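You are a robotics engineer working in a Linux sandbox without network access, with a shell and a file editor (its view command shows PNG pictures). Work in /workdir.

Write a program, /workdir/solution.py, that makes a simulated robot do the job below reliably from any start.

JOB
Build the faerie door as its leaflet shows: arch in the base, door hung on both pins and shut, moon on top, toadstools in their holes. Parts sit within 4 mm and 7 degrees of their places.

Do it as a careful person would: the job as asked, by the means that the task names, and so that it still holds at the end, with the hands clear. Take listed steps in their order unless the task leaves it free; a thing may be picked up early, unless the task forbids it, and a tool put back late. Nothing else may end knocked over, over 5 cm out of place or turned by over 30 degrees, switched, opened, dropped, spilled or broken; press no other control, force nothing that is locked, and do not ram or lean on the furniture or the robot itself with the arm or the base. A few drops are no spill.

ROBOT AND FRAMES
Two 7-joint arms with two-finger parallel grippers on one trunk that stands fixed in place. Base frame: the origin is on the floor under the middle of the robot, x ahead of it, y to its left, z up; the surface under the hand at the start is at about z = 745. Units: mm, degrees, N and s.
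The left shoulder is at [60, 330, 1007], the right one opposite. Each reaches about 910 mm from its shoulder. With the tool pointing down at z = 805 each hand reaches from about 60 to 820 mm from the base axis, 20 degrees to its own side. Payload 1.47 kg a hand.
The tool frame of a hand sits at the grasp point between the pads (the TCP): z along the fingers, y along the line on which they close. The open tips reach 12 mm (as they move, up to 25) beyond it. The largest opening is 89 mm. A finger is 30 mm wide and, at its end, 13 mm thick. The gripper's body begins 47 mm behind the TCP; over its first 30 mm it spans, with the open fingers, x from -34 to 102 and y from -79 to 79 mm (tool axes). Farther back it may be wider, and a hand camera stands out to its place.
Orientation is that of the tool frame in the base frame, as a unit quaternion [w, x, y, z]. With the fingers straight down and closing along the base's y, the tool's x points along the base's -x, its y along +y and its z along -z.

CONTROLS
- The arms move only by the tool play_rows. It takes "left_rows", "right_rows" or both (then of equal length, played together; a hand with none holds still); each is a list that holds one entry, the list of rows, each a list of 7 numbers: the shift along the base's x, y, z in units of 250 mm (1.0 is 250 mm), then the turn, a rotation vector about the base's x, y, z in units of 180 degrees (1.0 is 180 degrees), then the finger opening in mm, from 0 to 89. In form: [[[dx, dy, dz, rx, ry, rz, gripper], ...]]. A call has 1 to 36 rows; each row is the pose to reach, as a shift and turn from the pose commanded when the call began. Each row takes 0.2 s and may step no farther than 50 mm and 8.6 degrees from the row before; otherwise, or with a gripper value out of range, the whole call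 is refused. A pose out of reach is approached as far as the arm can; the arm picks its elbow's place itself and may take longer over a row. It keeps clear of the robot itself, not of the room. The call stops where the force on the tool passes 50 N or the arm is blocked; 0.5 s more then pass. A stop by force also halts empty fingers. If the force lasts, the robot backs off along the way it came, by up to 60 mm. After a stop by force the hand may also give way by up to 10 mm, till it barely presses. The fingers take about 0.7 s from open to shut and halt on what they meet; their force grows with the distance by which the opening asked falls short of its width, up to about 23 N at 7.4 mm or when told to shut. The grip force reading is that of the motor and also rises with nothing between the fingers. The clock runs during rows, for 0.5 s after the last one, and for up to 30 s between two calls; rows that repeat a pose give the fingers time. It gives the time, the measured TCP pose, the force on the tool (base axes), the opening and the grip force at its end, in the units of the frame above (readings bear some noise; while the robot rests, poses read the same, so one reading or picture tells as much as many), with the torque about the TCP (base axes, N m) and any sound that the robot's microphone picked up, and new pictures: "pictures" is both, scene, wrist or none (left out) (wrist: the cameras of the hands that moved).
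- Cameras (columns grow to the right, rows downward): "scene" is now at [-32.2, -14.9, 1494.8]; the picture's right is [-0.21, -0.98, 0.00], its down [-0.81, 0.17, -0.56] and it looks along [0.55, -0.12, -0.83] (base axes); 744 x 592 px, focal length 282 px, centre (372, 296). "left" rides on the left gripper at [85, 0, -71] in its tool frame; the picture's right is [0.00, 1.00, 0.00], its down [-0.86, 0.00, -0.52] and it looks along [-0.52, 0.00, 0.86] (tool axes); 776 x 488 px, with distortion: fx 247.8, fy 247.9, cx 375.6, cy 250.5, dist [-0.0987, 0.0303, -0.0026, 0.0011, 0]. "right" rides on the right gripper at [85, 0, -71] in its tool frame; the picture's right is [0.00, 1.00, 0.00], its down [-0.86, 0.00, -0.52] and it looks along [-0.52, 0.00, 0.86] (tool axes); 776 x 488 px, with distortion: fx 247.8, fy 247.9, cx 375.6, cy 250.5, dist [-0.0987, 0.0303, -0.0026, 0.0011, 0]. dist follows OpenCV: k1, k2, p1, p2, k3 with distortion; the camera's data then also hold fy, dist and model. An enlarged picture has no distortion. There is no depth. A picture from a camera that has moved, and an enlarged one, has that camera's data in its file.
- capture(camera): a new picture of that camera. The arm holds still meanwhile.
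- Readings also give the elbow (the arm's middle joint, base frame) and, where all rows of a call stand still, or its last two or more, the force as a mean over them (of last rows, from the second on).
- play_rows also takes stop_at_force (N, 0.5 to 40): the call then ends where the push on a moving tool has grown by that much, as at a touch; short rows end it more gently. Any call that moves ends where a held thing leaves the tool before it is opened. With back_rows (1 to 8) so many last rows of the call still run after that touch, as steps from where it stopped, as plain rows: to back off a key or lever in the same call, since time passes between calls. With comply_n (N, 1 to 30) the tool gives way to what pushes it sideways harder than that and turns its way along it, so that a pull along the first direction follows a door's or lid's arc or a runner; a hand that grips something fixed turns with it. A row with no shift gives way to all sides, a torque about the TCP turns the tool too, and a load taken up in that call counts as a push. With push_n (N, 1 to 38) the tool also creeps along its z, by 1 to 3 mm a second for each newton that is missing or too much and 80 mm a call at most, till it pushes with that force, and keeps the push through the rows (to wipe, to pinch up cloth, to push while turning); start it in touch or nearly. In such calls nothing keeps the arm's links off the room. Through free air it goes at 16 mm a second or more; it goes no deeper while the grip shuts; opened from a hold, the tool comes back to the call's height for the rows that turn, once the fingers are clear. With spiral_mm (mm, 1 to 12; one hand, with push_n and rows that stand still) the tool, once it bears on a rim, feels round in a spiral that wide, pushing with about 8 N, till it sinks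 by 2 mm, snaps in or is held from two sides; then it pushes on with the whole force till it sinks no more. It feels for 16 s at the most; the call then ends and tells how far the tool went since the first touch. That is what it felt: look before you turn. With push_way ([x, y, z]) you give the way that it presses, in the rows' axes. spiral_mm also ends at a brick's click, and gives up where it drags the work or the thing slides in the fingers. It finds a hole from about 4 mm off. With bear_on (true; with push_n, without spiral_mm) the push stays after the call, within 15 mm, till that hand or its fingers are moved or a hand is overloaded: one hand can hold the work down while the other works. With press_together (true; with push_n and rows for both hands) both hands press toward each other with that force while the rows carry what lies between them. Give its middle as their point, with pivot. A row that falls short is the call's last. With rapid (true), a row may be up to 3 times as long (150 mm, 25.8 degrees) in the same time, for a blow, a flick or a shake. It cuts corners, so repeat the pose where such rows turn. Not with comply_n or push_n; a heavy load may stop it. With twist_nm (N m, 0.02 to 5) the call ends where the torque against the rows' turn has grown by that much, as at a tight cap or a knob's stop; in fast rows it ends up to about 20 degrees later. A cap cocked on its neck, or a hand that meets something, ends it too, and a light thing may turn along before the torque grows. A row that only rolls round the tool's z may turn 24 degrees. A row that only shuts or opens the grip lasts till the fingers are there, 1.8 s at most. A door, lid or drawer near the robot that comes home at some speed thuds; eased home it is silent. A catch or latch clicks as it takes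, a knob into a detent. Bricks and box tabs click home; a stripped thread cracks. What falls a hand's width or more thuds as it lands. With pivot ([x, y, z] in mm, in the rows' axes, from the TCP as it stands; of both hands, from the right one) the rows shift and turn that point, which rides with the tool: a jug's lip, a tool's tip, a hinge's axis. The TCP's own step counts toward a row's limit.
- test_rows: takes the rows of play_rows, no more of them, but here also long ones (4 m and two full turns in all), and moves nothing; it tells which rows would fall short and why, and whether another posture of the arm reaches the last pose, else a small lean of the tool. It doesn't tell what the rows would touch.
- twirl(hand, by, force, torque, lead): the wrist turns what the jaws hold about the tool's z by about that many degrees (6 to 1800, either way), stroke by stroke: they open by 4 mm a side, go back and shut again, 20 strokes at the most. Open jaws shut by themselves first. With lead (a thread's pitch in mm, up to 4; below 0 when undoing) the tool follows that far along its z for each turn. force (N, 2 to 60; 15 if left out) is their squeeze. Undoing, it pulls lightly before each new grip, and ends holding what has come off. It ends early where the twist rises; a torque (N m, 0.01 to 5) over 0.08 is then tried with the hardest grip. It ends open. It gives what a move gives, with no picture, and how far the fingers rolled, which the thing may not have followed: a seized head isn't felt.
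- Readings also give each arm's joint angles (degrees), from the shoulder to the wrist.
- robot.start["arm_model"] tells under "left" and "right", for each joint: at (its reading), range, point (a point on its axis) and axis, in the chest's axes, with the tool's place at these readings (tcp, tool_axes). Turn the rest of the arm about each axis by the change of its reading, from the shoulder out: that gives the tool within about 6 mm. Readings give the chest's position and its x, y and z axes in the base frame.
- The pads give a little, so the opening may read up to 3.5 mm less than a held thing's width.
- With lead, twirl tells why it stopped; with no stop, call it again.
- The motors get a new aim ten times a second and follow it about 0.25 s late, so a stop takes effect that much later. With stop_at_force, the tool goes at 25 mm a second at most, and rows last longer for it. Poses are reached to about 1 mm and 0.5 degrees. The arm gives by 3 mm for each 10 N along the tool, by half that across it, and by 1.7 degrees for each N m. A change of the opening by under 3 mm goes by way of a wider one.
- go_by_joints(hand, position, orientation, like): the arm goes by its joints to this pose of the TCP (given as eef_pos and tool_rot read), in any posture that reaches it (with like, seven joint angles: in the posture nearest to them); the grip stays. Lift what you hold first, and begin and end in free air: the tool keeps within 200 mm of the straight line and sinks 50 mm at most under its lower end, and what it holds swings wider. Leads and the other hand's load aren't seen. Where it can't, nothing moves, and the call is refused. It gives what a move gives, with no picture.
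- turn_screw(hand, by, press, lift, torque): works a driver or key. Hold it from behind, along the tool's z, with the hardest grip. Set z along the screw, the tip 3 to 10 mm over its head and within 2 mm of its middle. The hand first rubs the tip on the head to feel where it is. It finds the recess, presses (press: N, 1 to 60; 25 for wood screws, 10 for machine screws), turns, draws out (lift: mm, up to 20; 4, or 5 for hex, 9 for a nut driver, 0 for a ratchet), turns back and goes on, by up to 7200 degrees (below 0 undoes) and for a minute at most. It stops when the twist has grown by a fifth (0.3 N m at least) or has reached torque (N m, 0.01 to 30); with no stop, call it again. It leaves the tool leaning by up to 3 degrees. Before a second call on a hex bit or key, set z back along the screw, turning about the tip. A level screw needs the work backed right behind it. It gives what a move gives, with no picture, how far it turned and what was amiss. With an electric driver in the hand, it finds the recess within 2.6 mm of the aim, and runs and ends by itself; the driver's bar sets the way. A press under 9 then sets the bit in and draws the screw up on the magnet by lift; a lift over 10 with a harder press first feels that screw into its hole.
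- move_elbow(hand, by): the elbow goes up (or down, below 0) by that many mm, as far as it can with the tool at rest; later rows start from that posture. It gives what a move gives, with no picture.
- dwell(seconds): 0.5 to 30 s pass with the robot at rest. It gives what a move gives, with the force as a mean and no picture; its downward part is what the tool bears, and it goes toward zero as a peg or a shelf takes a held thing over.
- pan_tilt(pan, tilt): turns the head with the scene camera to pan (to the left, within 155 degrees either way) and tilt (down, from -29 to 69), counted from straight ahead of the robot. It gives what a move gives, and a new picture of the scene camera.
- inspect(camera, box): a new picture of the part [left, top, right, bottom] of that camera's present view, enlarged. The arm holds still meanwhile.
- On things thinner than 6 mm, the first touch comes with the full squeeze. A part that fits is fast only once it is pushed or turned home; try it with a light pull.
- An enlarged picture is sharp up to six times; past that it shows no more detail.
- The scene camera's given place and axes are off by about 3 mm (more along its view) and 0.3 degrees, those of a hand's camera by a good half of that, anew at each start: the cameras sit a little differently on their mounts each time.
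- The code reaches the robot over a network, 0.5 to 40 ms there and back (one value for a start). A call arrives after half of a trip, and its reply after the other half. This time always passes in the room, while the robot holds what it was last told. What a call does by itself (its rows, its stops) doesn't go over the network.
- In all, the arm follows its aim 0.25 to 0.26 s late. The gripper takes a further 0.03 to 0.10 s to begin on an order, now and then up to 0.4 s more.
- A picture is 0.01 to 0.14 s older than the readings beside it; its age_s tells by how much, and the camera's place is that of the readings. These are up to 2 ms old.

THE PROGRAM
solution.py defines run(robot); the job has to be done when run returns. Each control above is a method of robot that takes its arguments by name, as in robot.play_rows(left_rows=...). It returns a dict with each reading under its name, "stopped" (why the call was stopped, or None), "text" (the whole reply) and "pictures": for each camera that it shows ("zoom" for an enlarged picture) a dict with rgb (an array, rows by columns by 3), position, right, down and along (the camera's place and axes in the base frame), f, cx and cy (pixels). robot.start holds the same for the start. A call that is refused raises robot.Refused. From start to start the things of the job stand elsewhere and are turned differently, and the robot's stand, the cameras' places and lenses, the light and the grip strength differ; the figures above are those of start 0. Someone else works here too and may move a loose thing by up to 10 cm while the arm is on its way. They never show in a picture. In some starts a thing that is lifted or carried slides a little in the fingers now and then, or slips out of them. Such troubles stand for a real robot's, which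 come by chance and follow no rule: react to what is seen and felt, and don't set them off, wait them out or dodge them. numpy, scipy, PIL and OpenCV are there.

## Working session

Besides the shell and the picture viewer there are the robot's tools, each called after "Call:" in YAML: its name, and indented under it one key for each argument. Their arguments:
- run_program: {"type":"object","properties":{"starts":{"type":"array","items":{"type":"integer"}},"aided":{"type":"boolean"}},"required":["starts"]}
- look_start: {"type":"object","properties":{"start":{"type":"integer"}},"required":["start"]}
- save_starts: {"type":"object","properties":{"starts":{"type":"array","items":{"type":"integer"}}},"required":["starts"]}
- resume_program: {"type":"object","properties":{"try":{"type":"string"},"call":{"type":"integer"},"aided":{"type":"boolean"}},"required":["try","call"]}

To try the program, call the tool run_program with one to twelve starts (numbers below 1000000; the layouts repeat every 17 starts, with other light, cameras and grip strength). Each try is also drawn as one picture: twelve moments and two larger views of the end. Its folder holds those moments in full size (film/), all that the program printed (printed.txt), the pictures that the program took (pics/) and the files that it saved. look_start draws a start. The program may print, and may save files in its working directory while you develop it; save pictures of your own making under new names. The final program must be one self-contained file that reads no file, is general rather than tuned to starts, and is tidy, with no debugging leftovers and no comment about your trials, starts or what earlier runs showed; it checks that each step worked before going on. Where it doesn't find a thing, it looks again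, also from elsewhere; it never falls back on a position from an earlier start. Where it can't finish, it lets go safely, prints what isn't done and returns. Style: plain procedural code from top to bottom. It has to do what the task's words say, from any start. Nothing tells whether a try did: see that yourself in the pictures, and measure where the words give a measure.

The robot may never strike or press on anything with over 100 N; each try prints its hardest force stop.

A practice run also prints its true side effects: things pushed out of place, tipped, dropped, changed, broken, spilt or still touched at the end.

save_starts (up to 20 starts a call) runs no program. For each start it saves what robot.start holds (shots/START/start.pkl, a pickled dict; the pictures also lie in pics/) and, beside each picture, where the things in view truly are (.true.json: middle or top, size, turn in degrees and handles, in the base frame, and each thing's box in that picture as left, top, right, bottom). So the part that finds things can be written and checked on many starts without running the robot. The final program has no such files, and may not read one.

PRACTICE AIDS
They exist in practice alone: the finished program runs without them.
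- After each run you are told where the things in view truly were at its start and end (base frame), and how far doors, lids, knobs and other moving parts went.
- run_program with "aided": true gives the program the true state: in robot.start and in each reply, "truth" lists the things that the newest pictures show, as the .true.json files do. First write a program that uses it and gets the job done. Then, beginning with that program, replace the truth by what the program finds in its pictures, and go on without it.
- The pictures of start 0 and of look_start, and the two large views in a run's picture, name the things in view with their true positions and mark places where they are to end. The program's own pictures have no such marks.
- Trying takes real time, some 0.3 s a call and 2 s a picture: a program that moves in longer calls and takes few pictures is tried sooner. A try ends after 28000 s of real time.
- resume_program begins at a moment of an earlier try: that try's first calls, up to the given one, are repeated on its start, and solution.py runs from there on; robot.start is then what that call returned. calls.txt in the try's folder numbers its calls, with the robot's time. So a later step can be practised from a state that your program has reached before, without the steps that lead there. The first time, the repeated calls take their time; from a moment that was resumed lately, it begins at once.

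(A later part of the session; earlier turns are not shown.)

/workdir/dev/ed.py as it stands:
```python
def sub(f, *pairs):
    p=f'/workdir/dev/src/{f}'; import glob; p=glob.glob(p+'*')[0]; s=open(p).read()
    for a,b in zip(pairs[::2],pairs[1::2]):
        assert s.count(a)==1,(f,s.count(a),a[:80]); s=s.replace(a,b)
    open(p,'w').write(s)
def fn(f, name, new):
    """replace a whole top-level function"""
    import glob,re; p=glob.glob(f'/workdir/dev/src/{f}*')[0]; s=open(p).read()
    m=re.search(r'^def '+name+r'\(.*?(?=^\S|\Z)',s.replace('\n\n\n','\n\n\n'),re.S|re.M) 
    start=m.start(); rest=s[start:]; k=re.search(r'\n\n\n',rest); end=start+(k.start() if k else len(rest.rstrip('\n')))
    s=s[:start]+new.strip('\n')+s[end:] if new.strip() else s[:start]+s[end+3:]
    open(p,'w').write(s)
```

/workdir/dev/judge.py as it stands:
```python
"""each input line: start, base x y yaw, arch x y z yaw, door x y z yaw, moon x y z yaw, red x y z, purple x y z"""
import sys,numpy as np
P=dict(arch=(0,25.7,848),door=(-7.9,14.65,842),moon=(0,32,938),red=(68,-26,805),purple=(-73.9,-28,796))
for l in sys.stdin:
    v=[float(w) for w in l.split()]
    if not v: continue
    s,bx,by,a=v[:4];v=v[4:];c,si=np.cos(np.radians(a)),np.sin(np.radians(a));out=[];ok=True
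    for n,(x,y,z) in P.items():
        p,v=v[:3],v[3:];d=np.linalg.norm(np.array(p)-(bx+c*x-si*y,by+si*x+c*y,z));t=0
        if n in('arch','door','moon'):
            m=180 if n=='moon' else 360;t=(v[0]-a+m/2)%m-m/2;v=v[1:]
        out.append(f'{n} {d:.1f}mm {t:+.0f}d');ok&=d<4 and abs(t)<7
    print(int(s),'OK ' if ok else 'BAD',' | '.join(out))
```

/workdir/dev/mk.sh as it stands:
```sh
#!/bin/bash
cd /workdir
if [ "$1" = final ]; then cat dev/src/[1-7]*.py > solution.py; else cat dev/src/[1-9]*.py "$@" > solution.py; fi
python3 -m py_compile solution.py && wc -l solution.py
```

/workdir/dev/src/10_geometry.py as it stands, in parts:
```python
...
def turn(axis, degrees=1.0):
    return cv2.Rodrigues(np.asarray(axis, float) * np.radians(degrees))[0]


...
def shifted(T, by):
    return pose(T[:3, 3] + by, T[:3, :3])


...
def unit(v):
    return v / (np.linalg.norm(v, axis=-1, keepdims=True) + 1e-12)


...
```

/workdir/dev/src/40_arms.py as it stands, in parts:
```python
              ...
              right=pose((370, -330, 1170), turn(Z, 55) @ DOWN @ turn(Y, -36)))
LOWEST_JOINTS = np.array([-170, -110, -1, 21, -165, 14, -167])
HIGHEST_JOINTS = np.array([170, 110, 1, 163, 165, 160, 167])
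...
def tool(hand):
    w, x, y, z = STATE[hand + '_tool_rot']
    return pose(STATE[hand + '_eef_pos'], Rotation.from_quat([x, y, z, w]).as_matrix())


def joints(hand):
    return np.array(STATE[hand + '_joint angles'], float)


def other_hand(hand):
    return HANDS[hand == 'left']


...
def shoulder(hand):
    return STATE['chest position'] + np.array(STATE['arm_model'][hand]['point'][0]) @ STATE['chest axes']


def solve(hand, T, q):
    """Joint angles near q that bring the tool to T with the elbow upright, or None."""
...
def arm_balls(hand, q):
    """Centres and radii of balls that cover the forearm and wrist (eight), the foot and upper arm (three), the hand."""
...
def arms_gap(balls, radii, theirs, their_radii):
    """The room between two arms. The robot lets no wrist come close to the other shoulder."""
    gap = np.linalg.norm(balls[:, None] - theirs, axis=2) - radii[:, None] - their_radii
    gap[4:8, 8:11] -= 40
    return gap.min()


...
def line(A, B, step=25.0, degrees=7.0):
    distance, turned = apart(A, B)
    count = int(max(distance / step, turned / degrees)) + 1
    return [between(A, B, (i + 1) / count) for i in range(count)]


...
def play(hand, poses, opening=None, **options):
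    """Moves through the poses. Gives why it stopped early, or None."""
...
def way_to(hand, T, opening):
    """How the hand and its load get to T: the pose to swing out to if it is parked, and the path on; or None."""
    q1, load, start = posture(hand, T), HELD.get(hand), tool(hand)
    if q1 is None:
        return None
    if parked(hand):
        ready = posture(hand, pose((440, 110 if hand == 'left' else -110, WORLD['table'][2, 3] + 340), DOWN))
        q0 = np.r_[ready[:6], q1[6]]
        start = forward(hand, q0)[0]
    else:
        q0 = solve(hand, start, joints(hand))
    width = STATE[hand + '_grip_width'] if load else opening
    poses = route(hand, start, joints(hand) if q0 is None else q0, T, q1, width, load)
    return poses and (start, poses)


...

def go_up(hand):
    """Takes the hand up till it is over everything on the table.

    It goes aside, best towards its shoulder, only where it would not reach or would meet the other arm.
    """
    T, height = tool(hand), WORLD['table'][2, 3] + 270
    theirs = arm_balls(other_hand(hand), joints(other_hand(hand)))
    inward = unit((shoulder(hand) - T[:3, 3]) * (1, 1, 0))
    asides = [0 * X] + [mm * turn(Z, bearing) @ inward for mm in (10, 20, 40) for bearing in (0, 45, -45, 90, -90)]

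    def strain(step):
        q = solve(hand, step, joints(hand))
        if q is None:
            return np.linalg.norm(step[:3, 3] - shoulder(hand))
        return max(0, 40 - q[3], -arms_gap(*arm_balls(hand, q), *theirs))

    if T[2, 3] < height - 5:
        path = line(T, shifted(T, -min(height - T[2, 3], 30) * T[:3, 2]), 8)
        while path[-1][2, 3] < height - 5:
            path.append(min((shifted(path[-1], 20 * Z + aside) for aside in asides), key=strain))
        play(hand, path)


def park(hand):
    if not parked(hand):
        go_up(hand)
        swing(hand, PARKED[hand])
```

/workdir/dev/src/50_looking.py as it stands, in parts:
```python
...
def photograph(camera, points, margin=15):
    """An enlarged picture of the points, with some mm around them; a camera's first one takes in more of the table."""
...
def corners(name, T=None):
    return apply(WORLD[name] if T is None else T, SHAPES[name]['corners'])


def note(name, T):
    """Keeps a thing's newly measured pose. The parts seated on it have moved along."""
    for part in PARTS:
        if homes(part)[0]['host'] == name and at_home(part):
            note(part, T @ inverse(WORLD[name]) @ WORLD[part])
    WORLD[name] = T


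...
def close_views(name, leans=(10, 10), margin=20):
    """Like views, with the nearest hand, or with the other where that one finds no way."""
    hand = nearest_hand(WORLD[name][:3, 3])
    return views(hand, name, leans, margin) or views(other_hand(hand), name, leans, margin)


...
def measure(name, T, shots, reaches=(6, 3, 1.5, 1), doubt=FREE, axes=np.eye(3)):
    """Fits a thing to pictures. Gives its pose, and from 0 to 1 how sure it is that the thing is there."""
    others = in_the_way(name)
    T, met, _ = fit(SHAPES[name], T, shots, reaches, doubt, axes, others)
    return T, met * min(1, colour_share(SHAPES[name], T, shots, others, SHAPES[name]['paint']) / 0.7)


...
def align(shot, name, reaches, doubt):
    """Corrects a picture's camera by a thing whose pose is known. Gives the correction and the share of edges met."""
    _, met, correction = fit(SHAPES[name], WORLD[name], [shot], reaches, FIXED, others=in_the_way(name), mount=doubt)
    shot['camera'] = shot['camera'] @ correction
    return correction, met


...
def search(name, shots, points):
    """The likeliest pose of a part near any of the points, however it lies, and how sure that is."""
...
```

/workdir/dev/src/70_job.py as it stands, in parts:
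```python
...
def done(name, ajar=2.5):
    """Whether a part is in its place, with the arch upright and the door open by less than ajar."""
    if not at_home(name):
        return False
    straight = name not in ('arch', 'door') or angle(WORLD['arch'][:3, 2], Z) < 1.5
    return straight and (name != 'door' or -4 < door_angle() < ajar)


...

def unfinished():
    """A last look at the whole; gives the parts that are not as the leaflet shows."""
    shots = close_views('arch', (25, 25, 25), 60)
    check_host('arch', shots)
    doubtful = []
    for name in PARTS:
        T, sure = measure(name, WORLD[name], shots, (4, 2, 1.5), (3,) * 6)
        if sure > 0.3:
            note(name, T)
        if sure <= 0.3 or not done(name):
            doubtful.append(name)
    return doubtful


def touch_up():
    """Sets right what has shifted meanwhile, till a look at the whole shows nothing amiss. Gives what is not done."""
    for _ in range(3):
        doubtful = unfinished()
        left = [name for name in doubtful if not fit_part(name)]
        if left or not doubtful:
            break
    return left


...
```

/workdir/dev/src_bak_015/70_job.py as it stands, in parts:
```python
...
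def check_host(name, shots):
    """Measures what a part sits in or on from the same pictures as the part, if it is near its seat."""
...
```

```bash
cd /workdir; sed -n 220,228p runs/030_start83/calls.txt; sed -n 124,128p runs/032_start101/calls.txt; grep -B3 '^12[0-5] .*play l' runs/032_start101/log.txt | grep play | cut -c1-220; python3 - <<'E'
import re,glob,numpy as np
for run in sorted(glob.glob('/workdir/runs/03[012]_*')+glob.glob('/workdir/runs/02[567]_*')):
    try: L=open(run+'/log.txt').read().split('\n')
    except: continue
    for l in L:
        m=re.match(r'\s*(\d+)\s+\d+s\s+play (.) (\d+) <([-\d.]+),([-\d.]+),([-\d.]+).* e \[(.*?)\].* q \[(.*?)\](.*)',l)
        if m and np.linalg.norm(np.array(m[7].split(),float))>12 and not re.search(r'\] \d',l[l.index(' q ['):]): print(run[-12:],l[:230])
E
```

```text
220 464.9 s play_rows
221 466.8 s play_rows
222 469.0 s play_rows
223 471.7 s play_rows
224 472.5 s play_rows
225 475.4 s go_by_joints
226 477.6 s go_by_joints
227 480.9 s play_rows
228 481.0 s inspect
124 288.4 s play_rows
125 288.4 s inspect
126 289.9 s play_rows
127 292.5 s go_by_joints
128 294.4 s go_by_joints
117  253s    play l 24 <561.9,-15.6,942.8 yaw15.1 z(-0.162,-0.064,-0.98)> e [-0.   0.7  0.8] 0.2 F [-0.1  0.2 -1. ] w 0.2 q [ 44  36 -20  72  19  81  39]   
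118  254s    play l 10 <561.9,-15.6,897.8 yaw15.1 z(-0.162,-0.064,-0.98)> e [-0.9 -0.1 -0.1] 0.3 F [ 0.6 -0.2  0. ] w 0.2 q [ 45  37 -19  77  19  75  38] 5  
119  258s    play l 29 <504.2,-65.6,899.0 yaw101.5 z(0.035,-0.170,-0.98)> e [ 0.8 -0.2  0. ] 0.3 F [ 0.1  0.3 -0.5] w 0.2 q [ 68  26 -33 101  26  52 126] 4  
120  260s    play l 11 <503.0,-56.0,944.0 yaw101.7 z(0.033,-0.168,-0.99)> e [-0.4  0.1 -0.8] 0.0 F [-0.4 -0.9 -0.7] w 0.2 q [ 68  21 -34  99  22  57 128]   
121  261s    play l 8 <512.1,-52.2,971.8 yaw90.0 z(-0.000,-0.259,-0.97)> e [ 1.3 -0.   1.1] 0.4 F [-0.4 -0.3 -0.4] w 88.7 q [ 63  19 -32  97  26  60 112]   
124  265s    play l 37 <569.1,-51.4,958.9 yaw30.0 z(-0.433,-0.250,-0.87)> e [0.5 0.1 0. ] 0.2 F [-0.2  0.3 -0.6] w 88.7 q [ 28  64 -10  22  35 111  60]   
/025_start47 288  754s     play r 2 <556.0,-144.0,840.5 yaw111.0 z(0.230,-0.587,-0.78)> e [  2.2  -3.2 -15. ] 0.8 F [-0.7  0.5  0. ] w 34.7 q [ 35  30  -1 106 -43  64 -50]  d from two sides SPIRAL
/025_start49 226  523s     play l 2 <542.4,-6.0,834.5 yaw-64.3 z(-0.031,0.034,-1.00)> e [ -2.1   0.4 -13.6] 2.1 F [-0.5 -0.4  3.2] w 34.8 q [ 29  33   8  96  -7  53 -23]   SPIRAL
/025_start50 123  287s    play l 6 <546.4,-17.2,1025.8 yaw29.9 z(-0.438,-0.253,-0.86)> e [ 23.9 -27.  -53.2] 0.4 F [ 0.6  0.7 -1. ] w 88.8 q [ 27  63  -8  22  33 112  61]   
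/025_start52  35   90s   play l 3 <521.3,-71.6,1014.3 yaw-30.0 z(-0.221,0.127,-0.97)> e [ -2.4   1.1 -12. ] 0.0 F [-0.7  0.   0.1] w 88.9 q [ 40  58  -3  22   5 115  10]   
/025_start54  37  101s   play l 4 <521.8,-81.4,1014.2 yaw-29.8 z(-0.221,0.127,-0.97)> e [ -5.5   3.5 -17.7] 0.1 F [-0.3 -0.3 -0.6] w 88.5 q [ 38  59  11  21  -6 115  14]   
/026_start59  47  107s    play l 3 <554.9,-40.3,1014.0 yaw-60.0 z(-0.129,0.228,-0.97)> e [ -2.5   4.2 -15.4] 0.2 F [0.7 0.  0.7] w 88.8 q [ 37  58  11  23 -15 114 -21]   
/026_start59 236  420s     play r 2 <471.5,-183.0,836.2 yaw-87.5 z(0.018,-0.160,-0.99)> e [ -0.5   0.  -13.1] 0.2 F [ 0.   0.3 -0.2] w 35.5 q [-16  11  39 132 -23  45 128]  d from two sides SPIRAL
/026_start59 252  460s    play r 4 <619.0,-265.9,1011.1 yaw0.4 z(-0.500,0.000,-0.87)> e [-13.8   0.4 -23.6] 0.4 F [ 0.3 -0.5  0.8] w 88.9 q [  1  60  22  22 -13 129  11]   
/026_start61  45   97s    play l 3 <582.8,10.2,1014.2 yaw-29.7 z(-0.225,0.134,-0.97)> e [ -4.6   3.1 -15.5] 0.0 F [-0.1 -0.7 -0.1] w 88.9 q [ 30  59   9  20  -8 116   3]   
/026_start64 163  303s     play l 4 <528.7,-75.1,1014.1 yaw-29.9 z(-0.223,0.127,-0.97)> e [ -6.4   3.9 -23.2] 0.2 F [ 0.3 -0.3  0.6] w 88.7 q [ 34  57  25  27 -17 113  16]   
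/027_start71  38   74s   play l 4 <515.0,-83.3,1014.3 yaw-29.9 z(-0.223,0.125,-0.97)> e [ -3.4   2.3 -14.1] 0.0 F [-0.2 -0.7  0.7] w 88.9 q [ 42  59  -7  20   9 116  11]   
/027_start71 205  358s    play r 12 <311.5,37.5,1025.9 yaw-5.5 z(0.000,0.000,-1.00)> e [  -1.2   -1.7 -183.8] 0.2 F [-0.3 -0.6 -0.3] w 0.2 q [ 55   6   0 132   0  42  61]  ng left the tool 
/027_start73 222  420s  play r 4 <582.4,-87.5,1011.6 yaw59.7 z(-0.259,-0.429,-0.87)> e [ -4.5  -7.6 -15.4] 0.4 F [ 0.3 -0.4 -0.1] w 88.8 q [-138  -62  128   25   24  124  -46]   
/030_start76  46   98s    play l 3 <554.7,-40.1,1014.6 yaw-60.3 z(-0.130,0.229,-0.96)> e [ -2.8   3.9 -15.5] 0.3 F [ 0.2 -0.3 -0.2] w 88.8 q [ 37  58  10  21 -14 115 -21]   
/030_start78  47   98s    play l 3 <582.5,11.4,1013.7 yaw-30.0 z(-0.222,0.129,-0.97)> e [ -3.4   2.9 -15.1] 0.1 F [0.3 0.4 0. ] w 88.9 q [ 29  53   8  30  -6 112   3]   
/030_start82 151  300s    play l 3 <544.8,-144.3,1015.0 yaw-7.0 z(-0.012,0.005,-1.00)> e [ -1.6   1.7 -16. ] 0.0 F [0.  0.1 0.4] w 24.6 q [ 44  58   0  23   0 100  37]   
/030_start83 223  448s    play r 15 <210.6,-72.6,1027.9 yaw-60.0 z(0.479,-0.841,-0.25)> e [ 133.5  186.8 -209.3] 0.3 F [ 1.4 -0.5  0.8] w 27.5 q [ 84  73 -13  49 -38 116 135]   
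/030_start83 224  449s    play r 14 <195.1,-71.1,1026.2 yaw-59.6 z(0.474,-0.843,-0.25)> e [ 147.9  186.6 -207.9] 0.0 F [ 0.7  0.2 -0.3] w 27.5 q [ 84  73 -13  48 -38 116 135]   
/031_start92 231  416s     play r 2 <634.8,-1.4,853.6 yaw-58.1 z(0.374,-0.623,-0.69)> e [  0.2  -1.6 -14.7] 1.0 F [-0.1  0.3  0.1] w 47.2 q [ 46  56  -4  63 -44  78 118]  d from two sides SPIRAL
/031_start93  46   99s    play l 3 <553.9,-40.6,1014.2 yaw-59.9 z(-0.130,0.224,-0.97)> e [ -2.3   3.5 -11.8] 0.4 F [-0.7 -0.3 -0.7] w 88.6 q [ 37  56  10  24 -14 114 -20]   
032_start101 126  267s    play l 6 <549.0,-41.6,1024.9 yaw29.9 z(-0.432,-0.247,-0.87)> e [ 20.5  -9.3 -64.9] 0.3 F [ 0.3  0.5 -0.5] w 88.7 q [ 28  64 -10  22  35 111  60]   
032_start102  81  184s     play r 2 <458.2,-313.7,924.2 yaw168.7 z(-0.001,-0.006,-1.00)> e [ -2.   -0.2 -14.4] 0.7 F [-0.2  0.2 -0.8] w 16.0 q [   3   -9   -1  137    0   53 -166]  d from two sides SPIRAL
032_start105 244  460s     play r 2 <484.8,-72.6,846.5 yaw36.8 z(0.003,0.016,-1.00)> e [  0.5   0.4 -12.5] 1.7 F [ 1.4 -2.3  4.7] w 45.9 q [ 27  15   3 121   2  43  -7]   SPIRAL
/032_start94  34   69s   play l 4 <617.8,-5.4,1014.6 yaw30.1 z(-0.228,-0.131,-0.96)> e [ -6.4  -2.1 -21.2] 0.0 F [-0.7  0.7 -0.1] w 88.8 q [ 22  60  21  22  -5 107  63]   
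/032_start95  46  101s    play l 3 <586.8,14.6,1013.4 yaw-30.0 z(-0.226,0.137,-0.96)> e [ -5.3   2.3 -17.4] 0.3 F [ 0.3 -0.4 -0.4] w 88.9 q [ 30  60   8  18  -7 117   2]   
/032_start99 169  359s    play l 2 <544.1,-142.5,1015.0 yaw-7.0 z(-0.014,-0.007,-1.00)> e [ -0.2  -0.1 -12.8] 0.0 F [-0.3  0.4  0. ] w 24.1 q [ 39  58  25  23 -20 100  42]   
```

```bash
cd /workdir; cp -r dev/src dev/src_bak_033; cat dev/ed.py; cat > /tmp/e1.py <<'E'
exec(open('/workdir/dev/ed.py').read())
sub('40',"""LOWEST_JOINTS =""","""FREE_AIR = 340  # the height over the table from which a swing, which may sink on its way, meets nothing
LOWEST_JOINTS =""")
sub('40',"WORLD['table'][2, 3] + 340), DOWN))","WORLD['table'][2, 3] + FREE_AIR), DOWN))")
fn('40','go_up','''def go_up(hand):
    """Draws the hand back and takes it up into free air.

    It goes aside, best towards its shoulder, only where it would not reach or would meet the other arm.
    """
    height, theirs = WORLD['table'][2, 3] + FREE_AIR, arm_balls(other_hand(hand), joints(other_hand(hand)))
    inward = unit((shoulder(hand) - tool(hand)[:3, 3]) * (1, 1, 0))
    asides = [0 * X] + [mm * turn(Z, bearing) @ inward for mm in (10, 20, 40) for bearing in (0, 45, -45, 90, -90)]

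    def strain(step):
        q = solve(hand, step, joints(hand))
        if q is None:
            return np.linalg.norm(step[:3, 3] - shoulder(hand))
        return max(0, 40 - q[3], -arms_gap(*arm_balls(hand, q), *theirs))

    for first in (-30 * tool(hand)[:3, 2], 10 * (Z + inward), 30 * inward):  # a row out of reach ends the call
        if tool(hand)[2, 3] < height - 15:
            path = line(tool(hand), shifted(tool(hand), first), 8)
            while path[-1][2, 3] < height - 5:
                path.append(min((shifted(path[-1], 20 * Z + aside) for aside in asides), key=strain))
            play(hand, path)
''')
fn('70','unfinished','''def unfinished(shots):
    """The parts that the pictures do not show as the leaflet has them."""
    check_host('arch', shots)
    doubtful = []
    for name in PARTS:
        T, sure = measure(name, WORLD[name], shots, (4, 2, 1.5), (3,) * 6)
        if sure > 0.3:
            note(name, T)
        if sure <= 0.3 or not done(name):
            doubtful.append(name)
    return doubtful


def far_views():
    """Pictures of the whole from all cameras, with both hands clear."""
    for hand in HANDS:
        park(hand)
    shots = [photograph(camera, np.vstack([corners('base'), corners('moon')]), 10) for camera in ('scene', *HANDS)]
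    return [shot for shot in shots if align(shot, 'base', (5, 2.5, 1.5), 0.5)[1] > 0.25]
''')
sub('70',"        doubtful = unfinished()\n","        doubtful = unfinished(close_views('arch', (25, 25, 25), 60)) or unfinished(far_views())\n")
E
python3 /tmp/e1.py; dev/mk.sh; sed -n '/^def unfinished/,$p' dev/src/70_job.py; grep -n 'go_up' dev/src/*.py
```

```text
def sub(f, *pairs):
    p=f'/workdir/dev/src/{f}'; import glob; p=glob.glob(p+'*')[0]; s=open(p).read()
    for a,b in zip(pairs[::2],pairs[1::2]):
        assert s.count(a)==1,(f,s.count(a),a[:80]); s=s.replace(a,b)
    open(p,'w').write(s)
def fn(f, name, new):
    """replace a whole top-level function"""
    import glob,re; p=glob.glob(f'/workdir/dev/src/{f}*')[0]; s=open(p).read()
    m=re.search(r'^def '+name+r'\(.*?(?=^\S|\Z)',s.replace('\n\n\n','\n\n\n'),re.S|re.M) 
    start=m.start(); rest=s[start:]; k=re.search(r'\n\n\n',rest); end=start+(k.start() if k else len(rest.rstrip('\n')))
    s=s[:start]+new.strip('\n')+s[end:] if new.strip() else s[:start]+s[end+3:]
    open(p,'w').write(s)
2073 solution.py
def unfinished(shots):
    """The parts that the pictures do not show as the leaflet has them."""
    check_host('arch', shots)
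    doubtful = []
    for name in PARTS:
        T, sure = measure(name, WORLD[name], shots, (4, 2, 1.5), (3,) * 6)
        if sure > 0.3:
            note(name, T)
        if sure <= 0.3 or not done(name):
            doubtful.append(name)
    return doubtful


def far_views():
    """Pictures of the whole from all cameras, with both hands clear."""
    for hand in HANDS:
        park(hand)
    shots = [photograph(camera, np.vstack([corners('base'), corners('moon')]), 10) for camera in ('scene', *HANDS)]
    return [shot for shot in shots if align(shot, 'base', (5, 2.5, 1.5), 0.5)[1] > 0.25]


def touch_up():
    """Sets right what has shifted meanwhile, till a look at the whole shows nothing amiss. Gives what is not done."""
    for _ in range(3):
        doubtful = unfinished(close_views('arch', (25, 25, 25), 60)) or unfinished(far_views())
        left = [name for name in doubtful if not fit_part(name)]
        if left or not doubtful:
            break
    return left


def run(robot):
    STATE.update(robot.start, robot=robot)
    GRIP.update(left=89.0, right=89.0)
    MOUNT.update({hand: inverse(tool(hand)) @ camera_pose(robot.start['pictures'][hand]) for hand in HANDS})
    MOUNT['scene'] = pose()
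    left = list(PARTS)
    try:
        prepare()
        while left and fit_part(left[0]):
            left.pop(0)
        if not left:
            left = touch_up()
        for hand in HANDS:
            park(hand)
    except Setback as setback:
        print(setback)
        recover()
    print('Not done: ' + ', '.join(left) if left else 'The faerie door is built.')
dev/src/40_arms.py:289:def go_up(hand):
dev/src/40_arms.py:314:        go_up(hand)
dev/src/50_looking.py:357:        go_up(hand)
dev/src/70_job.py:273:            go_up(hand)
```

Call:
run_program:
  starts: [119,120,121,122,123,124,125,126,127,128,129,130]

```text
start 119: the program ran to its end; ended at 580 s after 243 calls; force stops 0; side effects: none; picture: runs/037_start119/film.png
truly, at the start (base frame, mm): mossy base middle [449.0, -344.0, 768.0], turned -12.0 degrees; stone arch middle [502.0, -11.0, 835.0], turned -98.0 degrees; teal faerie door middle [396.0, 12.0, 810.0], turned -98.0 degrees; gold moon topper middle [492.0, -106.0, 772.0], turned -176.0 degrees; red toadstool middle [359.0, -208.0, 792.0], turned 141.0 degrees; purple toadstool middle [344.0, -21.0, 783.0], turned -62.0 degrees; purple t-shirt middle [431.0, -588.0, 783.0]; faerie door project board middle [420.0, -131.0, 755.0], turned -98.0 degrees; laundry tray middle [427.0, -580.0, 772.0], turned -90.0 degrees; door leaflet middle [715.0, 87.0, 878.0], turned -90.0 degrees
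truly, at the end (base frame, mm): mossy base middle [449.0, -344.0, 768.0], turned -12.0 degrees; stone arch middle [455.0, -320.0, 848.0], turned -12.0 degrees; teal faerie door middle [445.0, -329.0, 842.0], turned -11.0 degrees; gold moon topper middle [457.0, -313.0, 938.0], turned 167.0 degrees; red toadstool middle [511.0, -384.0, 805.0], turned 138.0 degrees; purple toadstool middle [371.0, -358.0, 796.0], turned -67.0 degrees; folded green t-shirt middle [407.0, 355.0, 776.0], turned -89.0 degrees; folded green t-shirt middle [417.0, 359.0, 755.0], turned -91.0 degrees; half moon middle [372.0, 553.0, 751.0], turned -65.0 degrees
The faerie door is built.
calls 243 pics 106 clock 579.8 real 632

start 120: the program ran to its end; ended at 752 s after 374 calls; force stops 0; side effects: none; picture: runs/037_start120/film.png
truly, at the start (base frame, mm): mossy base middle [437.0, -92.0, 768.0], turned -81.0 degrees; stone arch middle [490.0, 109.0, 835.0], turned -90.0 degrees; teal faerie door middle [382.0, 118.0, 810.0], turned -90.0 degrees; gold moon topper middle [247.0, -91.0, 763.0], turned 95.0 degrees; red toadstool middle [327.0, 129.0, 792.0], turned -171.0 degrees; purple toadstool middle [435.0, -266.0, 774.0], turned -134.0 degrees; door leaflet middle [727.0, 261.0, 878.0], turned -84.0 degrees; folded green t-shirt middle [407.0, 455.0, 776.0], turned -89.0 degrees; folded green t-shirt middle [417.0, 460.0, 755.0], turned -91.0 degrees; faerie door project board middle [426.0, -20.0, 755.0], turned -90.0 degrees; purple t-shirt middle [431.0, -488.0, 783.0]; laundry tray middle [427.0, -480.0, 772.0], turned -90.0 degrees
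truly, at the end (base frame, mm): mossy base middle [437.0, -92.0, 768.0], turned -81.0 degrees; stone arch middle [461.0, -88.0, 848.0], turned -81.0 degrees; teal faerie door middle [449.0, -82.0, 842.0], turned -81.0 degrees; gold moon topper middle [467.0, -87.0, 938.0], turned 99.0 degrees; red toadstool middle [422.0, -164.0, 805.0], turned -146.0 degrees; purple toadstool middle [397.0, -24.0, 796.0], turned -140.0 degrees; folded green t-shirt middle [407.0, 455.0, 776.0], turned -89.0 degrees; folded green t-shirt middle [417.0, 460.0, 755.0], turned -91.0 degrees; purple t-shirt middle [431.0, -488.0, 783.0]; laundry tray middle [427.0, -480.0, 772.0], turned -90.0 degrees
red: the red left the fingers
The faerie door is built.
calls 374 pics 152 clock 751.5 real 827

start 121: the program ran to its end; ended at 520 s after 250 calls; force stops 0; side effects: none; picture: runs/037_start121/film.png
truly, at the start (base frame, mm): mossy base middle [494.0, -282.0, 768.0], turned -96.0 degrees; stone arch middle [539.0, -56.0, 835.0], turned -96.0 degrees; teal faerie door middle [432.0, -36.0, 810.0], turned -96.0 degrees; gold moon topper middle [594.0, -32.0, 772.0], turned 75.0 degrees; red toadstool middle [315.0, -289.0, 792.0], turned 171.0 degrees; purple toadstool middle [614.0, -152.0, 774.0], turned -153.0 degrees; folded green t-shirt middle [457.0, 305.0, 776.0], turned -89.0 degrees; half moon middle [422.0, 503.0, 751.0], turned -65.0 degrees; sign letter i middle [512.0, 530.0, 751.0], turned -55.0 degrees; folded green t-shirt middle [467.0, 309.0, 755.0], turned -91.0 degrees; purple t-shirt middle [481.0, -638.0, 783.0]; sign letter a middle [337.0, 497.0, 751.0], turned -70.0 degrees; sign letter e middle [422.0, 570.0, 751.0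], turned -102.0 degrees; gibbous moon middle [342.0, 570.0, 751.0], turned -50.0 degrees; laundry tray middle [477.0, -630.0, 772.0], turned -90.0 degrees; gold scroll middle [514.0, 624.0, 752.0], turned -98.0 degrees
truly, at the end (base frame, mm): mossy base middle [494.0, -282.0, 768.0], turned -96.0 degrees; stone arch middle [518.0, -286.0, 848.0], turned -96.0 degrees; teal faerie door middle [508.0, -277.0, 842.0], turned -96.0 degrees; gold moon topper middle [525.0, -287.0, 938.0], turned 83.0 degrees; red toadstool middle [459.0, -347.0, 805.0], turned 89.0 degrees; purple toadstool middle [474.0, -206.0, 796.0], turned -153.0 degrees; folded green t-shirt middle [457.0, 305.0, 776.0], turned -89.0 degrees; folded green t-shirt middle [467.0, 309.0, 755.0], turned -91.0 degrees; half moon middle [422.0, 503.0, 751.0], turned -65.0 degrees; sign letter a middle [337.0, 497.0, 751.0], turned -70.0 degrees
The faerie door is built.
calls 250 pics 102 clock 519.4 real 574

start 122: the program ran to its end; ended at 636 s after 307 calls; force stops 0; side effects: none; picture: runs/037_start122/film.png
truly, at the start (base frame, mm): mossy base middle [504.0, -144.0, 768.0], turned 127.0 degrees; stone arch middle [486.0, 98.0, 835.0], turned -90.0 degrees; teal faerie door middle [378.0, 105.0, 810.0], turned -90.0 degrees; gold moon topper middle [235.0, -71.0, 763.0], turned 49.0 degrees; red toadstool middle [326.0, -48.0, 792.0], turned 18.0 degrees; purple toadstool middle [311.0, 36.0, 783.0], turned 171.0 degrees; faerie door project board middle [424.0, -32.0, 755.0], turned -90.0 degrees; door leaflet middle [737.0, 160.0, 878.0], turned -90.0 degrees; folded green t-shirt middle [407.0, 405.0, 776.0], turned -89.0 degrees; folded green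 t-shirt middle [417.0, 410.0, 755.0], turned -91.0 degrees; purple t-shirt middle [431.0, -538.0, 783.0]; laundry tray middle [427.0, -530.0, 772.0], turned -90.0 degrees
truly, at the end (base frame, mm): mossy base middle [504.0, -144.0, 768.0], turned 127.0 degrees; stone arch middle [484.0, -158.0, 848.0], turned 127.0 degrees; teal faerie door middle [497.0, -158.0, 842.0], turned 127.0 degrees; gold moon topper middle [479.0, -162.0, 938.0], turned 127.0 degrees; red toadstool middle [485.0, -74.0, 805.0], turned 19.0 degrees; purple toadstool middle [571.0, -187.0, 796.0], turned 173.0 degrees; folded green t-shirt middle [407.0, 405.0, 776.0], turned -89.0 degrees; folded green t-shirt middle [417.0, 410.0, 755.0], turned -91.0 degrees; purple t-shirt middle [431.0, -538.0, 783.0]
moon: the moon has slid too far in the fingers
The faerie door is built.
calls 307 pics 122 clock 636.3 real 708

start 123: the program ran to its end; ended at 609 s after 269 calls; force stops 0; side effects: none; picture: runs/037_start123/film.png
truly, at the start (base frame, mm): mossy base middle [560.0, -49.0, 768.0], turned -9.0 degrees; stone arch middle [531.0, 184.0, 835.0], turned -90.0 degrees; teal faerie door middle [423.0, 192.0, 810.0], turned -90.0 degrees; gold moon topper middle [463.0, 115.0, 772.0], turned -39.0 degrees; red toadstool middle [462.0, -211.0, 783.0], turned -55.0 degrees; purple toadstool middle [292.0, -29.0, 774.0], turned -140.0 degrees; faerie door project board middle [468.0, 54.0, 755.0], turned -90.0 degrees; purple t-shirt middle [481.0, -438.0, 783.0]; laundry tray middle [477.0, -430.0, 772.0], turned -90.0 degrees; door leaflet middle [762.0, 295.0, 878.0], turned -92.0 degrees; folded green t-shirt middle [457.0, 505.0, 776.0],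 turned -89.0 degrees
truly, at the end (base frame, mm): mossy base middle [560.0, -49.0, 768.0], turned -9.0 degrees; stone arch middle [564.0, -25.0, 848.0], turned -9.0 degrees; teal faerie door middle [554.0, -34.0, 842.0], turned -9.0 degrees; gold moon topper middle [564.0, -18.0, 938.0], turned -9.0 degrees; red toadstool middle [623.0, -86.0, 805.0], turned -52.0 degrees; purple toadstool middle [483.0, -66.0, 796.0], turned -144.0 degrees; folded green t-shirt middle [457.0, 505.0, 776.0], turned -89.0 degrees; purple t-shirt middle [481.0, -438.0, 783.0]; folded green t-shirt middle [467.0, 510.0, 755.0], turned -91.0 degrees; laundry tray middle [477.0, -430.0, 772.0], turned -90.0 degrees
The faerie door is built.
calls 269 pics 115 clock 609.1 real 663

start 124: the program ran to its end; ended at 675 s after 302 calls; force stops 0; side effects: none; picture: runs/037_start124/film.png
truly, at the start (base frame, mm): mossy base middle [509.0, -199.0, 768.0], turned -44.0 degrees; stone arch middle [489.0, 83.0, 835.0], turned -90.0 degrees; teal faerie door middle [380.0, 91.0, 810.0], turned -90.0 degrees; gold moon topper middle [338.0, -303.0, 752.0], turned -138.0 degrees; red toadstool middle [261.0, 58.0, 783.0], turned -77.0 degrees; purple toadstool middle [442.0, -33.0, 783.0], turned -170.0 degrees; faerie door project board middle [424.0, -47.0, 755.0], turned -90.0 degrees; purple t-shirt middle [431.0, -538.0, 783.0]; laundry tray middle [427.0, -530.0, 772.0], turned -90.0 degrees; door leaflet middle [693.0, 227.0, 878.0], turned -88.0 degrees
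truly, at the end (base frame, mm): mossy base middle [509.0, -199.0, 768.0], turned -44.0 degrees; stone arch middle [527.0, -182.0, 848.0], turned -44.0 degrees; teal faerie door middle [514.0, -184.0, 842.0], turned -44.0 degrees; gold moon topper middle [532.0, -177.0, 938.0], turned 136.0 degrees; red toadstool middle [540.0, -266.0, 805.0], turned -77.0 degrees; purple toadstool middle [436.0, -169.0, 796.0], turned -171.0 degrees; folded green t-shirt middle [407.0, 405.0, 776.0], turned -89.0 degrees; folded green t-shirt middle [417.0, 410.0, 755.0], turned -91.0 degrees; purple t-shirt middle [431.0, -538.0, 783.0]
The faerie door is built.
calls 302 pics 121 clock 674.6 real 719

start 125: the program ran to its end; ended at 680 s after 310 calls; force stops 0; side effects: none; picture: runs/037_start125/film.png
truly, at the start (base frame, mm): mossy base middle [626.0, -206.0, 768.0], turned -68.0 degrees; stone arch middle [580.0, 40.0, 835.0], turned -90.0 degrees; teal faerie door middle [472.0, 48.0, 810.0], turned -90.0 degrees; gold moon topper middle [341.0, -272.0, 760.0], turned -156.0 degrees; red toadstool middle [379.0, -313.0, 766.0], turned -175.0 degrees; purple toadstool middle [338.0, -204.0, 774.0], turned 13.0 degrees; faerie door project board middle [517.0, -90.0, 755.0], turned -90.0 degrees; folded green t-shirt middle [507.0, 356.0, 776.0], turned -89.0 degrees; folded green t-shirt middle [517.0, 360.0, 755.0], turned -91.0 degrees; door leaflet middle [823.0, 140.0, 878.0], turned -90.0 degrees; purple t-shirt middle [531.0, -588.0, 783.0]; laundry tray middle [527.0, -580.0, 772.0], turned -90.0 degrees
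truly, at the end (base frame, mm): mossy base middle [626.0, -206.0, 768.0], turned -68.0 degrees; stone arch middle [648.0, -196.0, 848.0], turned -68.0 degrees; teal faerie door middle [636.0, -193.0, 842.0], turned -67.0 degrees; gold moon topper middle [655.0, -193.0, 938.0], turned -69.0 degrees; red toadstool middle [628.0, -279.0, 805.0], turned 168.0 degrees; purple toadstool middle [571.0, -148.0, 796.0], turned 59.0 degrees; folded green t-shirt middle [507.0, 356.0, 776.0], turned -89.0 degrees; folded green t-shirt middle [517.0, 360.0, 755.0], turned -91.0 degrees; sign letter a middle [387.0, 547.0, 751.0], turned -70.0 degrees
The faerie door is built.
calls 310 pics 126 clock 680.0 real 766

start 126: the program ran to its end; ended at 738 s after 330 calls; force stops 0; side effects: none; picture: runs/037_start126/film.png
truly, at the start (base frame, mm): mossy base middle [614.0, -78.0, 768.0], turned 91.0 degrees; stone arch middle [580.0, 140.0, 835.0], turned -90.0 degrees; teal faerie door middle [472.0, 148.0, 810.0], turned -90.0 degrees; gold moon topper middle [346.0, 112.0, 763.0], turned -75.0 degrees; red toadstool middle [479.0, 57.0, 792.0], turned 71.0 degrees; purple toadstool middle [378.0, -123.0, 783.0], turned -103.0 degrees; faerie door project board middle [517.0, 10.0, 755.0], turned -90.0 degrees; folded green t-shirt middle [507.0, 456.0, 776.0], turned -89.0 degrees; folded green t-shirt middle [517.0, 460.0, 755.0], turned -91.0 degrees; purple t-shirt middle [531.0, -488.0, 783.0]; laundry tray middle [527.0, -480.0, 772.0], turned -90.0 degrees; door leaflet middle [822.0, 100.0, 878.0], turned -91.0 degrees
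truly, at the end (base frame, mm): mossy base middle [614.0, -78.0, 768.0], turned 91.0 degrees; stone arch middle [589.0, -78.0, 848.0], turned 91.0 degrees; teal faerie door middle [600.0, -86.0, 842.0], turned 91.0 degrees; gold moon topper middle [583.0, -78.0, 938.0], turned -89.0 degrees; red toadstool middle [639.0, -9.0, 805.0], turned 68.0 degrees; purple toadstool middle [645.0, -151.0, 796.0], turned -101.0 degrees; folded green t-shirt middle [507.0, 456.0, 776.0], turned -89.0 degrees; folded green t-shirt middle [517.0, 460.0, 755.0], turned -91.0 degrees; purple t-shirt middle [531.0, -488.0, 783.0]
purple: the purple left the fingers
purple: the left arm did not get there (None)
The faerie door is built.
calls 330 pics 131 clock 737.6 real 802

start 127: the program ran to its end; ended at 598 s after 269 calls; force stops 0; side effects: none; picture: runs/037_start127/film.png
truly, at the start (base frame, mm): mossy base middle [490.0, -262.0, 768.0], turned -97.0 degrees; stone arch middle [521.0, 8.0, 835.0], turned -90.0 degrees; teal faerie door middle [413.0, 15.0, 810.0], turned -90.0 degrees; gold moon topper middle [633.0, -165.0, 763.0], turned 58.0 degrees; red toadstool middle [638.0, -81.0, 783.0], turned 9.0 degrees; purple toadstool middle [373.0, -399.0, 774.0], turned -138.0 degrees; faerie door project board middle [459.0, -123.0, 755.0], turned -90.0 degrees; door leaflet middle [786.0, 111.0, 878.0], turned -91.0 degrees; folded green t-shirt middle [457.0, 305.0, 776.0], turned -89.0 degrees; folded green t-shirt middle [467.0, 310.0, 755.0], turned -91.0 degrees
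truly, at the end (base frame, mm): mossy base middle [490.0, -261.0, 768.0], turned -97.0 degrees; stone arch middle [514.0, -265.0, 848.0], turned -97.0 degrees; teal faerie door middle [505.0, -256.0, 842.0], turned -97.0 degrees; gold moon topper middle [520.0, -265.0, 938.0], turned 83.0 degrees; red toadstool middle [455.0, -326.0, 805.0], turned 7.0 degrees; purple toadstool middle [471.0, -185.0, 796.0], turned -81.0 degrees; folded green t-shirt middle [457.0, 305.0, 776.0], turned -89.0 degrees; folded green t-shirt middle [467.0, 310.0, 755.0], turned -91.0 degrees; half moon middle [422.0, 503.0, 751.0], turned -65.0 degrees; sign letter a middle [337.0, 497.0, 751.0], turned -70.0 degrees
The faerie door is built.
calls 269 pics 112 clock 597.7 real 650

start 128: the program ran to its end; ended at 556 s after 243 calls; force stops 0; side effects: none; picture: runs/037_start128/film.png
truly, at the start (base frame, mm): mossy base middle [633.0, -77.0, 768.0], turned -22.0 degrees; stone arch middle [582.0, 199.0, 835.0], turned -90.0 degrees; teal faerie door middle [473.0, 207.0, 810.0], turned -90.0 degrees; gold moon topper middle [343.0, 49.0, 763.0], turned 48.0 degrees; red toadstool middle [444.0, 106.0, 792.0], turned 72.0 degrees; purple toadstool middle [353.0, -148.0, 774.0], turned -32.0 degrees; faerie door project board middle [519.0, 69.0, 755.0], turned -90.0 degrees; folded green t-shirt middle [507.0, 505.0, 776.0], turned -89.0 degrees; folded green t-shirt middle [517.0, 509.0, 755.0], turned -91.0 degrees; purple t-shirt middle [531.0, -438.0, 783.0]; laundry tray middle [527.0, -430.0, 772.0], turned -90.0 degrees
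truly, at the end (base frame, mm): mossy base middle [633.0, -77.0, 768.0], turned -22.0 degrees; stone arch middle [642.0, -54.0, 848.0], turned -22.0 degrees; teal faerie door middle [631.0, -61.0, 842.0], turned -22.0 degrees; gold moon topper middle [644.0, -48.0, 938.0], turned -22.0 degrees; red toadstool middle [687.0, -127.0, 805.0], turned 71.0 degrees; purple toadstool middle [554.0, -76.0, 796.0], turned -31.0 degrees; folded green t-shirt middle [507.0, 505.0, 776.0], turned -89.0 degrees; purple t-shirt middle [531.0, -438.0, 783.0]; folded green t-shirt middle [517.0, 509.0, 755.0], turned -91.0 degrees
The faerie door is built.
calls 243 pics 100 clock 556.1 real 597

start 129: the program ran to its end; ended at 637 s after 275 calls; force stops 0; side effects: none; picture: runs/037_start129/film.png
truly, at the start (base frame, mm): mossy base middle [571.0, -259.0, 768.0], turned -26.0 degrees; stone arch middle [530.0, 40.0, 835.0], turned -90.0 degrees; teal faerie door middle [422.0, 48.0, 810.0], turned -90.0 degrees; gold moon topper middle [442.0, -49.0, 772.0], turned 76.0 degrees; red toadstool middle [307.0, -134.0, 783.0], turned -164.0 degrees; purple toadstool middle [391.0, -312.0, 783.0], turned -21.0 degrees; faerie door project board middle [467.0, -90.0, 755.0], turned -90.0 degrees; door leaflet middle [779.0, 113.0, 878.0], turned -95.0 degrees; folded green t-shirt middle [457.0, 355.0, 776.0], turned -89.0 degrees; folded green t-shirt middle [467.0, 360.0, 755.0], turned -91.0 degrees; purple t-shirt middle [481.0, -588.0, 783.0]
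truly, at the end (base frame, mm): mossy base middle [571.0, -259.0, 768.0], turned -26.0 degrees; stone arch middle [582.0, -236.0, 848.0], turned -25.0 degrees; teal faerie door middle [571.0, -243.0, 842.0], turned -25.0 degrees; gold moon topper middle [585.0, -230.0, 938.0], turned -25.0 degrees; red toadstool middle [621.0, -312.0, 805.0], turned 101.0 degrees; purple toadstool middle [492.0, -253.0, 796.0], turned -21.0 degrees; folded green t-shirt middle [457.0, 355.0, 776.0], turned -89.0 degrees; folded green t-shirt middle [467.0, 360.0, 755.0], turned -91.0 degrees; half moon middle [422.0, 553.0, 751.0], turned -65.0 degrees; sign letter a middle [337.0, 547.0, 751.0], turned -70.0 degrees
moon: the moon left the fingers
moon: the moon is not where it was
The faerie door is built.
calls 275 pics 117 clock 637.2 real 688

start 130: the program ran to its end; ended at 533 s after 240 calls; force stops 0; side effects: none; picture: runs/037_start130/film.png
truly, at the start (base frame, mm): mossy base middle [480.0, -65.0, 768.0], turned -134.0 degrees; stone arch middle [484.0, 213.0, 835.0], turned -92.0 degrees; teal faerie door middle [376.0, 225.0, 810.0], turned -92.0 degrees; gold moon topper middle [307.0, 163.0, 772.0], turned -128.0 degrees; red toadstool middle [322.0, -233.0, 783.0], turned 139.0 degrees; purple toadstool middle [408.0, 138.0, 783.0], turned 166.0 degrees; faerie door project board middle [416.0, 85.0, 755.0], turned -92.0 degrees; door leaflet middle [731.0, 200.0, 878.0], turned -89.0 degrees; purple t-shirt middle [431.0, -438.0, 783.0]; laundry tray middle [427.0, -430.0, 772.0], turned -90.0 degrees
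truly, at the end (base frame, mm): mossy base middle [480.0, -65.0, 768.0], turned -134.0 degrees; stone arch middle [498.0, -83.0, 848.0], turned -134.0 degrees; teal faerie door middle [495.0, -70.0, 842.0], turned -134.0 degrees; gold moon topper middle [503.0, -87.0, 938.0], turned -134.0 degrees; red toadstool middle [414.0, -95.0, 805.0], turned 139.0 degrees; purple toadstool middle [510.0, 8.0, 796.0], turned 169.0 degrees; purple t-shirt middle [431.0, -438.0, 783.0]; folded green t-shirt middle [407.0, 505.0, 776.0], turned -89.0 degrees; laundry tray middle [427.0, -430.0, 772.0], turned -90.0 degrees; folded green t-shirt middle [417.0, 510.0, 755.0], turned -91.0 degrees
The faerie door is built.
calls 240 pics 103 clock 532.9 real 566
```

```bash
cd /workdir; python3 dev/judge.py <<'E'
119 449 -344 -12 455 -320 848 -12 445 -329 842 -11 457 -313 938 167 511 -384 805 371 -358 796
120 437 -92 -81 461 -88 848 -81 449 -82 842 -81 467 -87 938 99 422 -164 805 397 -24 796
121 494 -282 -96 518 -286 848 -96 508 -277 842 -96 525 -287 938 83 459 -347 805 474 -206 796
122 504 -144 127 484 -158 848 127 497 -158 842 127 479 -162 938 127 485 -74 805 571 -187 796
123 560 -49 -9 564 -25 848 -9 554 -34 842 -9 564 -18 938 -9 623 -86 805 483 -66 796
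124 509 -199 -44 527 -182 848 -44 514 -184 842 -44 532 -177 938 136 540 -266 805 436 -169 796
125 626 -206 -68 648 -196 848 -68 636 -193 842 -67 655 -193 938 -69 628 -279 805 571 -148 796
126 614 -78 91 589 -78 848 91 600 -86 842 91 583 -78 938 -89 639 -9 805 645 -151 796
127 490 -261 -97 514 -265 848 -97 505 -256 842 -97 520 -265 938 83 455 -326 805 471 -185 796
128 633 -77 -22 642 -54 848 -22 631 -61 842 -22 644 -48 938 -22 687 -127 805 554 -76 796
129 571 -259 -26 582 -236 848 -25 571 -243 842 -25 585 -230 938 -25 621 -312 805 492 -253 796
130 480 -65 -134 498 -83 848 -134 495 -70 842 -134 503 -87 938 -134 414 -95 805 510 8 796
E
for s in $(seq 119 130); do echo == $s $(grep -c ' unfinished \[#' runs/037_start$s/log.txt); awk '/ unfinished \[#/{n++} n>=2' runs/037_start$s/log.txt | grep -E 'measure|unfinished ->|door_angle' | head -9 | sed -E 's/^[ 0-9]+s +//; s/<[^>]*>//; s/measure //; s/\[#[^]]*\]//; s/moved//' | tr '\n' '|' | tr -s ' ' | cut -c1-330; echo; done
```

```text
119 OK  arch 1.3mm +0d | door 1.2mm +1d | moon 1.4mm -1d | red 1.0mm +0d | purple 2.0mm +0d
120 OK  arch 1.4mm +0d | door 1.2mm +0d | moon 1.6mm +0d | red 0.8mm +0d | purple 1.0mm +0d
121 OK  arch 2.0mm +0d | door 1.9mm +0d | moon 1.8mm -1d | red 2.0mm +0d | purple 0.4mm +0d
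122 OK  arch 1.6mm +0d | door 1.1mm +0d | moon 1.4mm +0d | red 1.2mm +0d | purple 0.8mm +0d
123 OK  arch 1.4mm +0d | door 0.9mm +0d | moon 1.2mm +0d | red 0.7mm +0d | purple 1.0mm +0d
124 OK  arch 1.5mm +0d | door 1.1mm +0d | moon 1.3mm +0d | red 1.1mm +0d | purple 1.3mm +0d
125 OK  arch 1.9mm +0d | door 0.7mm +1d | moon 1.2mm -1d | red 0.7mm +0d | purple 1.4mm +0d
126 OK  arch 0.8mm +0d | door 0.5mm +0d | moon 1.1mm +0d | red 0.6mm +0d | purple 1.8mm +0d
127 OK  arch 1.7mm +0d | door 1.2mm +0d | moon 1.8mm +0d | red 1.1mm +0d | purple 0.8mm +0d
128 OK  arch 1.0mm +0d | door 0.6mm +0d | moon 1.2mm +0d | red 0.8mm +0d | purple 0.7mm +0d
129 OK  arch 0.3mm +1d | door 0.9mm +1d | moon 0.2mm +1d | red 0.3mm +0d | purple 1.3mm +0d
130 OK  arch 0.5mm +0d | door 1.1mm +0d | moon 0.2mm +0d | red 0.9mm +0d | purple 1.3mm +0d
== 119 2
base sure 0.70 [0. 0.1] |base sure 0.70 [0. 0.1] |arch sure 0.71 [0.4 0.5] |door sure 0.73 [1.2 0.4] |door_angle -> -0.59 (0.0s)|moon sure 0.65 [0.2 0.7] |red sure 0.79 [4.2 4.2] |purple sure 0.81 [1.2 0.9] |unfinished -> []|

== 120 2
base sure 0.73 [0. 0.] |base sure 0.73 [0. 0.] |arch sure 0.72 [0.4 0.1] |door sure 0.69 [1.3 1. ] |door_angle -> 0.03 (0.0s)|moon sure 0.73 [0.5 0.7] |red sure 0.71 [3.2 2.6] |purple sure 0.76 [1.2 1.4] |unfinished -> []|

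== 121 2
base sure 0.71 [0. 0.1] |base sure 0.71 [0. 0.1] |arch sure 0.79 [0.3 0.2] |door sure 0.68 [1.5 0.5] |door_angle -> -0.26 (0.0s)|moon sure 0.70 [0.4 0.8] |red sure 0.76 [5.4 4.4] |purple sure 0.81 [0.4 0.6] |unfinished -> []|

== 122 3
base sure 0.57 [0.4 0.1] |base sure 0.57 [0.4 0.1] |arch sure 0.70 [0.4 0.1] |door sure 0.44 [4.1 2.5] |door_angle -> 1.17 (0.0s)|moon sure 0.60 [0. 0.2] |red sure 0.52 [3. 1.3] |purple sure 0.55 [0.3 0.4] |unfinished -> []|

== 123 4
base sure 0.65 [0.7 0.2] |base sure 0.65 [0.7 0.2] |arch sure 0.76 [0.2 0.1] |door sure 0.54 [1.9 0.7] |door_angle -> -0.19 (0.0s)|moon sure 0.66 [0.3 0.4] |red sure 0.69 [3.5 2.6] |purple sure 0.69 [1.3 1.4] |unfinished -> [red]|

== 124 2
base sure 0.71 [0. 0.] |base sure 0.71 [0. 0.] |arch sure 0.74 [0.4 0.2] |door sure 0.66 [1.4 1.5] |door_angle -> -0.23 (0.0s)|moon sure 0.77 [0.1 0.3] |red sure 0.77 [0.7 0.5] |purple sure 0.79 [0.4 0.5] |unfinished -> []|

== 125 2
base sure 0.73 [0. 0.] |base sure 0.73 [0. 0.] |arch sure 0.73 [0.7 0.2] |door sure 0.66 [1.4 1.1] |door_angle -> -0.59 (0.0s)|moon sure 0.66 [0.2 1.1] |red sure 0.66 [2.6 2.3] |purple sure 0.71 [3. 3.7] |unfinished -> []|

== 126 2
base sure 0.64 [0. 0.] |base sure 0.64 [0. 0.] |arch sure 0.80 [0.3 0.1] |door sure 0.77 [0.9 0.4] |door_angle -> -0.40 (0.0s)|moon sure 0.72 [0.5 1. ] |red sure 0.78 [1.1 1.2] |purple sure 0.72 [0.4 0.2] |unfinished -> []|

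== 127 2
base sure 0.70 [0. 0.] |base sure 0.70 [0. 0.] |arch sure 0.76 [0.2 0.5] |door sure 0.66 [2. 1.2] |door_angle -> -0.76 (0.0s)|moon sure 0.68 [0.5 1.1] |red sure 0.75 [2.3 2.3] |purple sure 0.74 [0.6 0.5] |unfinished -> []|

== 128 2
base sure 0.69 [0. 0.1] |base sure 0.69 [0. 0.1] |arch sure 0.80 [0.3 0.4] |door sure 0.63 [0.2 0.3] |door_angle -> -0.37 (0.0s)|moon sure 0.73 [0.2 0.4] |red sure 0.74 [3.2 2.6] |purple sure 0.80 [1.9 2.3] |unfinished -> []|

== 129 2
base sure 0.71 [0. 0.1] |base sure 0.71 [0. 0.1] |arch sure 0.75 [0.3 0.2] |door sure 0.56 [1.5 0.7] |door_angle -> -0.73 (0.0s)|moon sure 0.75 [0.5 0.5] |red sure 0.72 [1.2 1.3] |purple sure 0.82 [0.6 0.8] |unfinished -> []|

== 130 2
base sure 0.67 [0. 0.2] |base sure 0.67 [0. 0.2] |arch sure 0.82 [0.3 0.3] |door sure 0.67 [0.4 0.5] |door_angle -> -0.00 (0.0s)|moon sure 0.72 [0.4 1.2] |red sure 0.72 [0.6 0.3] |purple sure 0.70 [1.1 1.2] |unfinished -> []|
```

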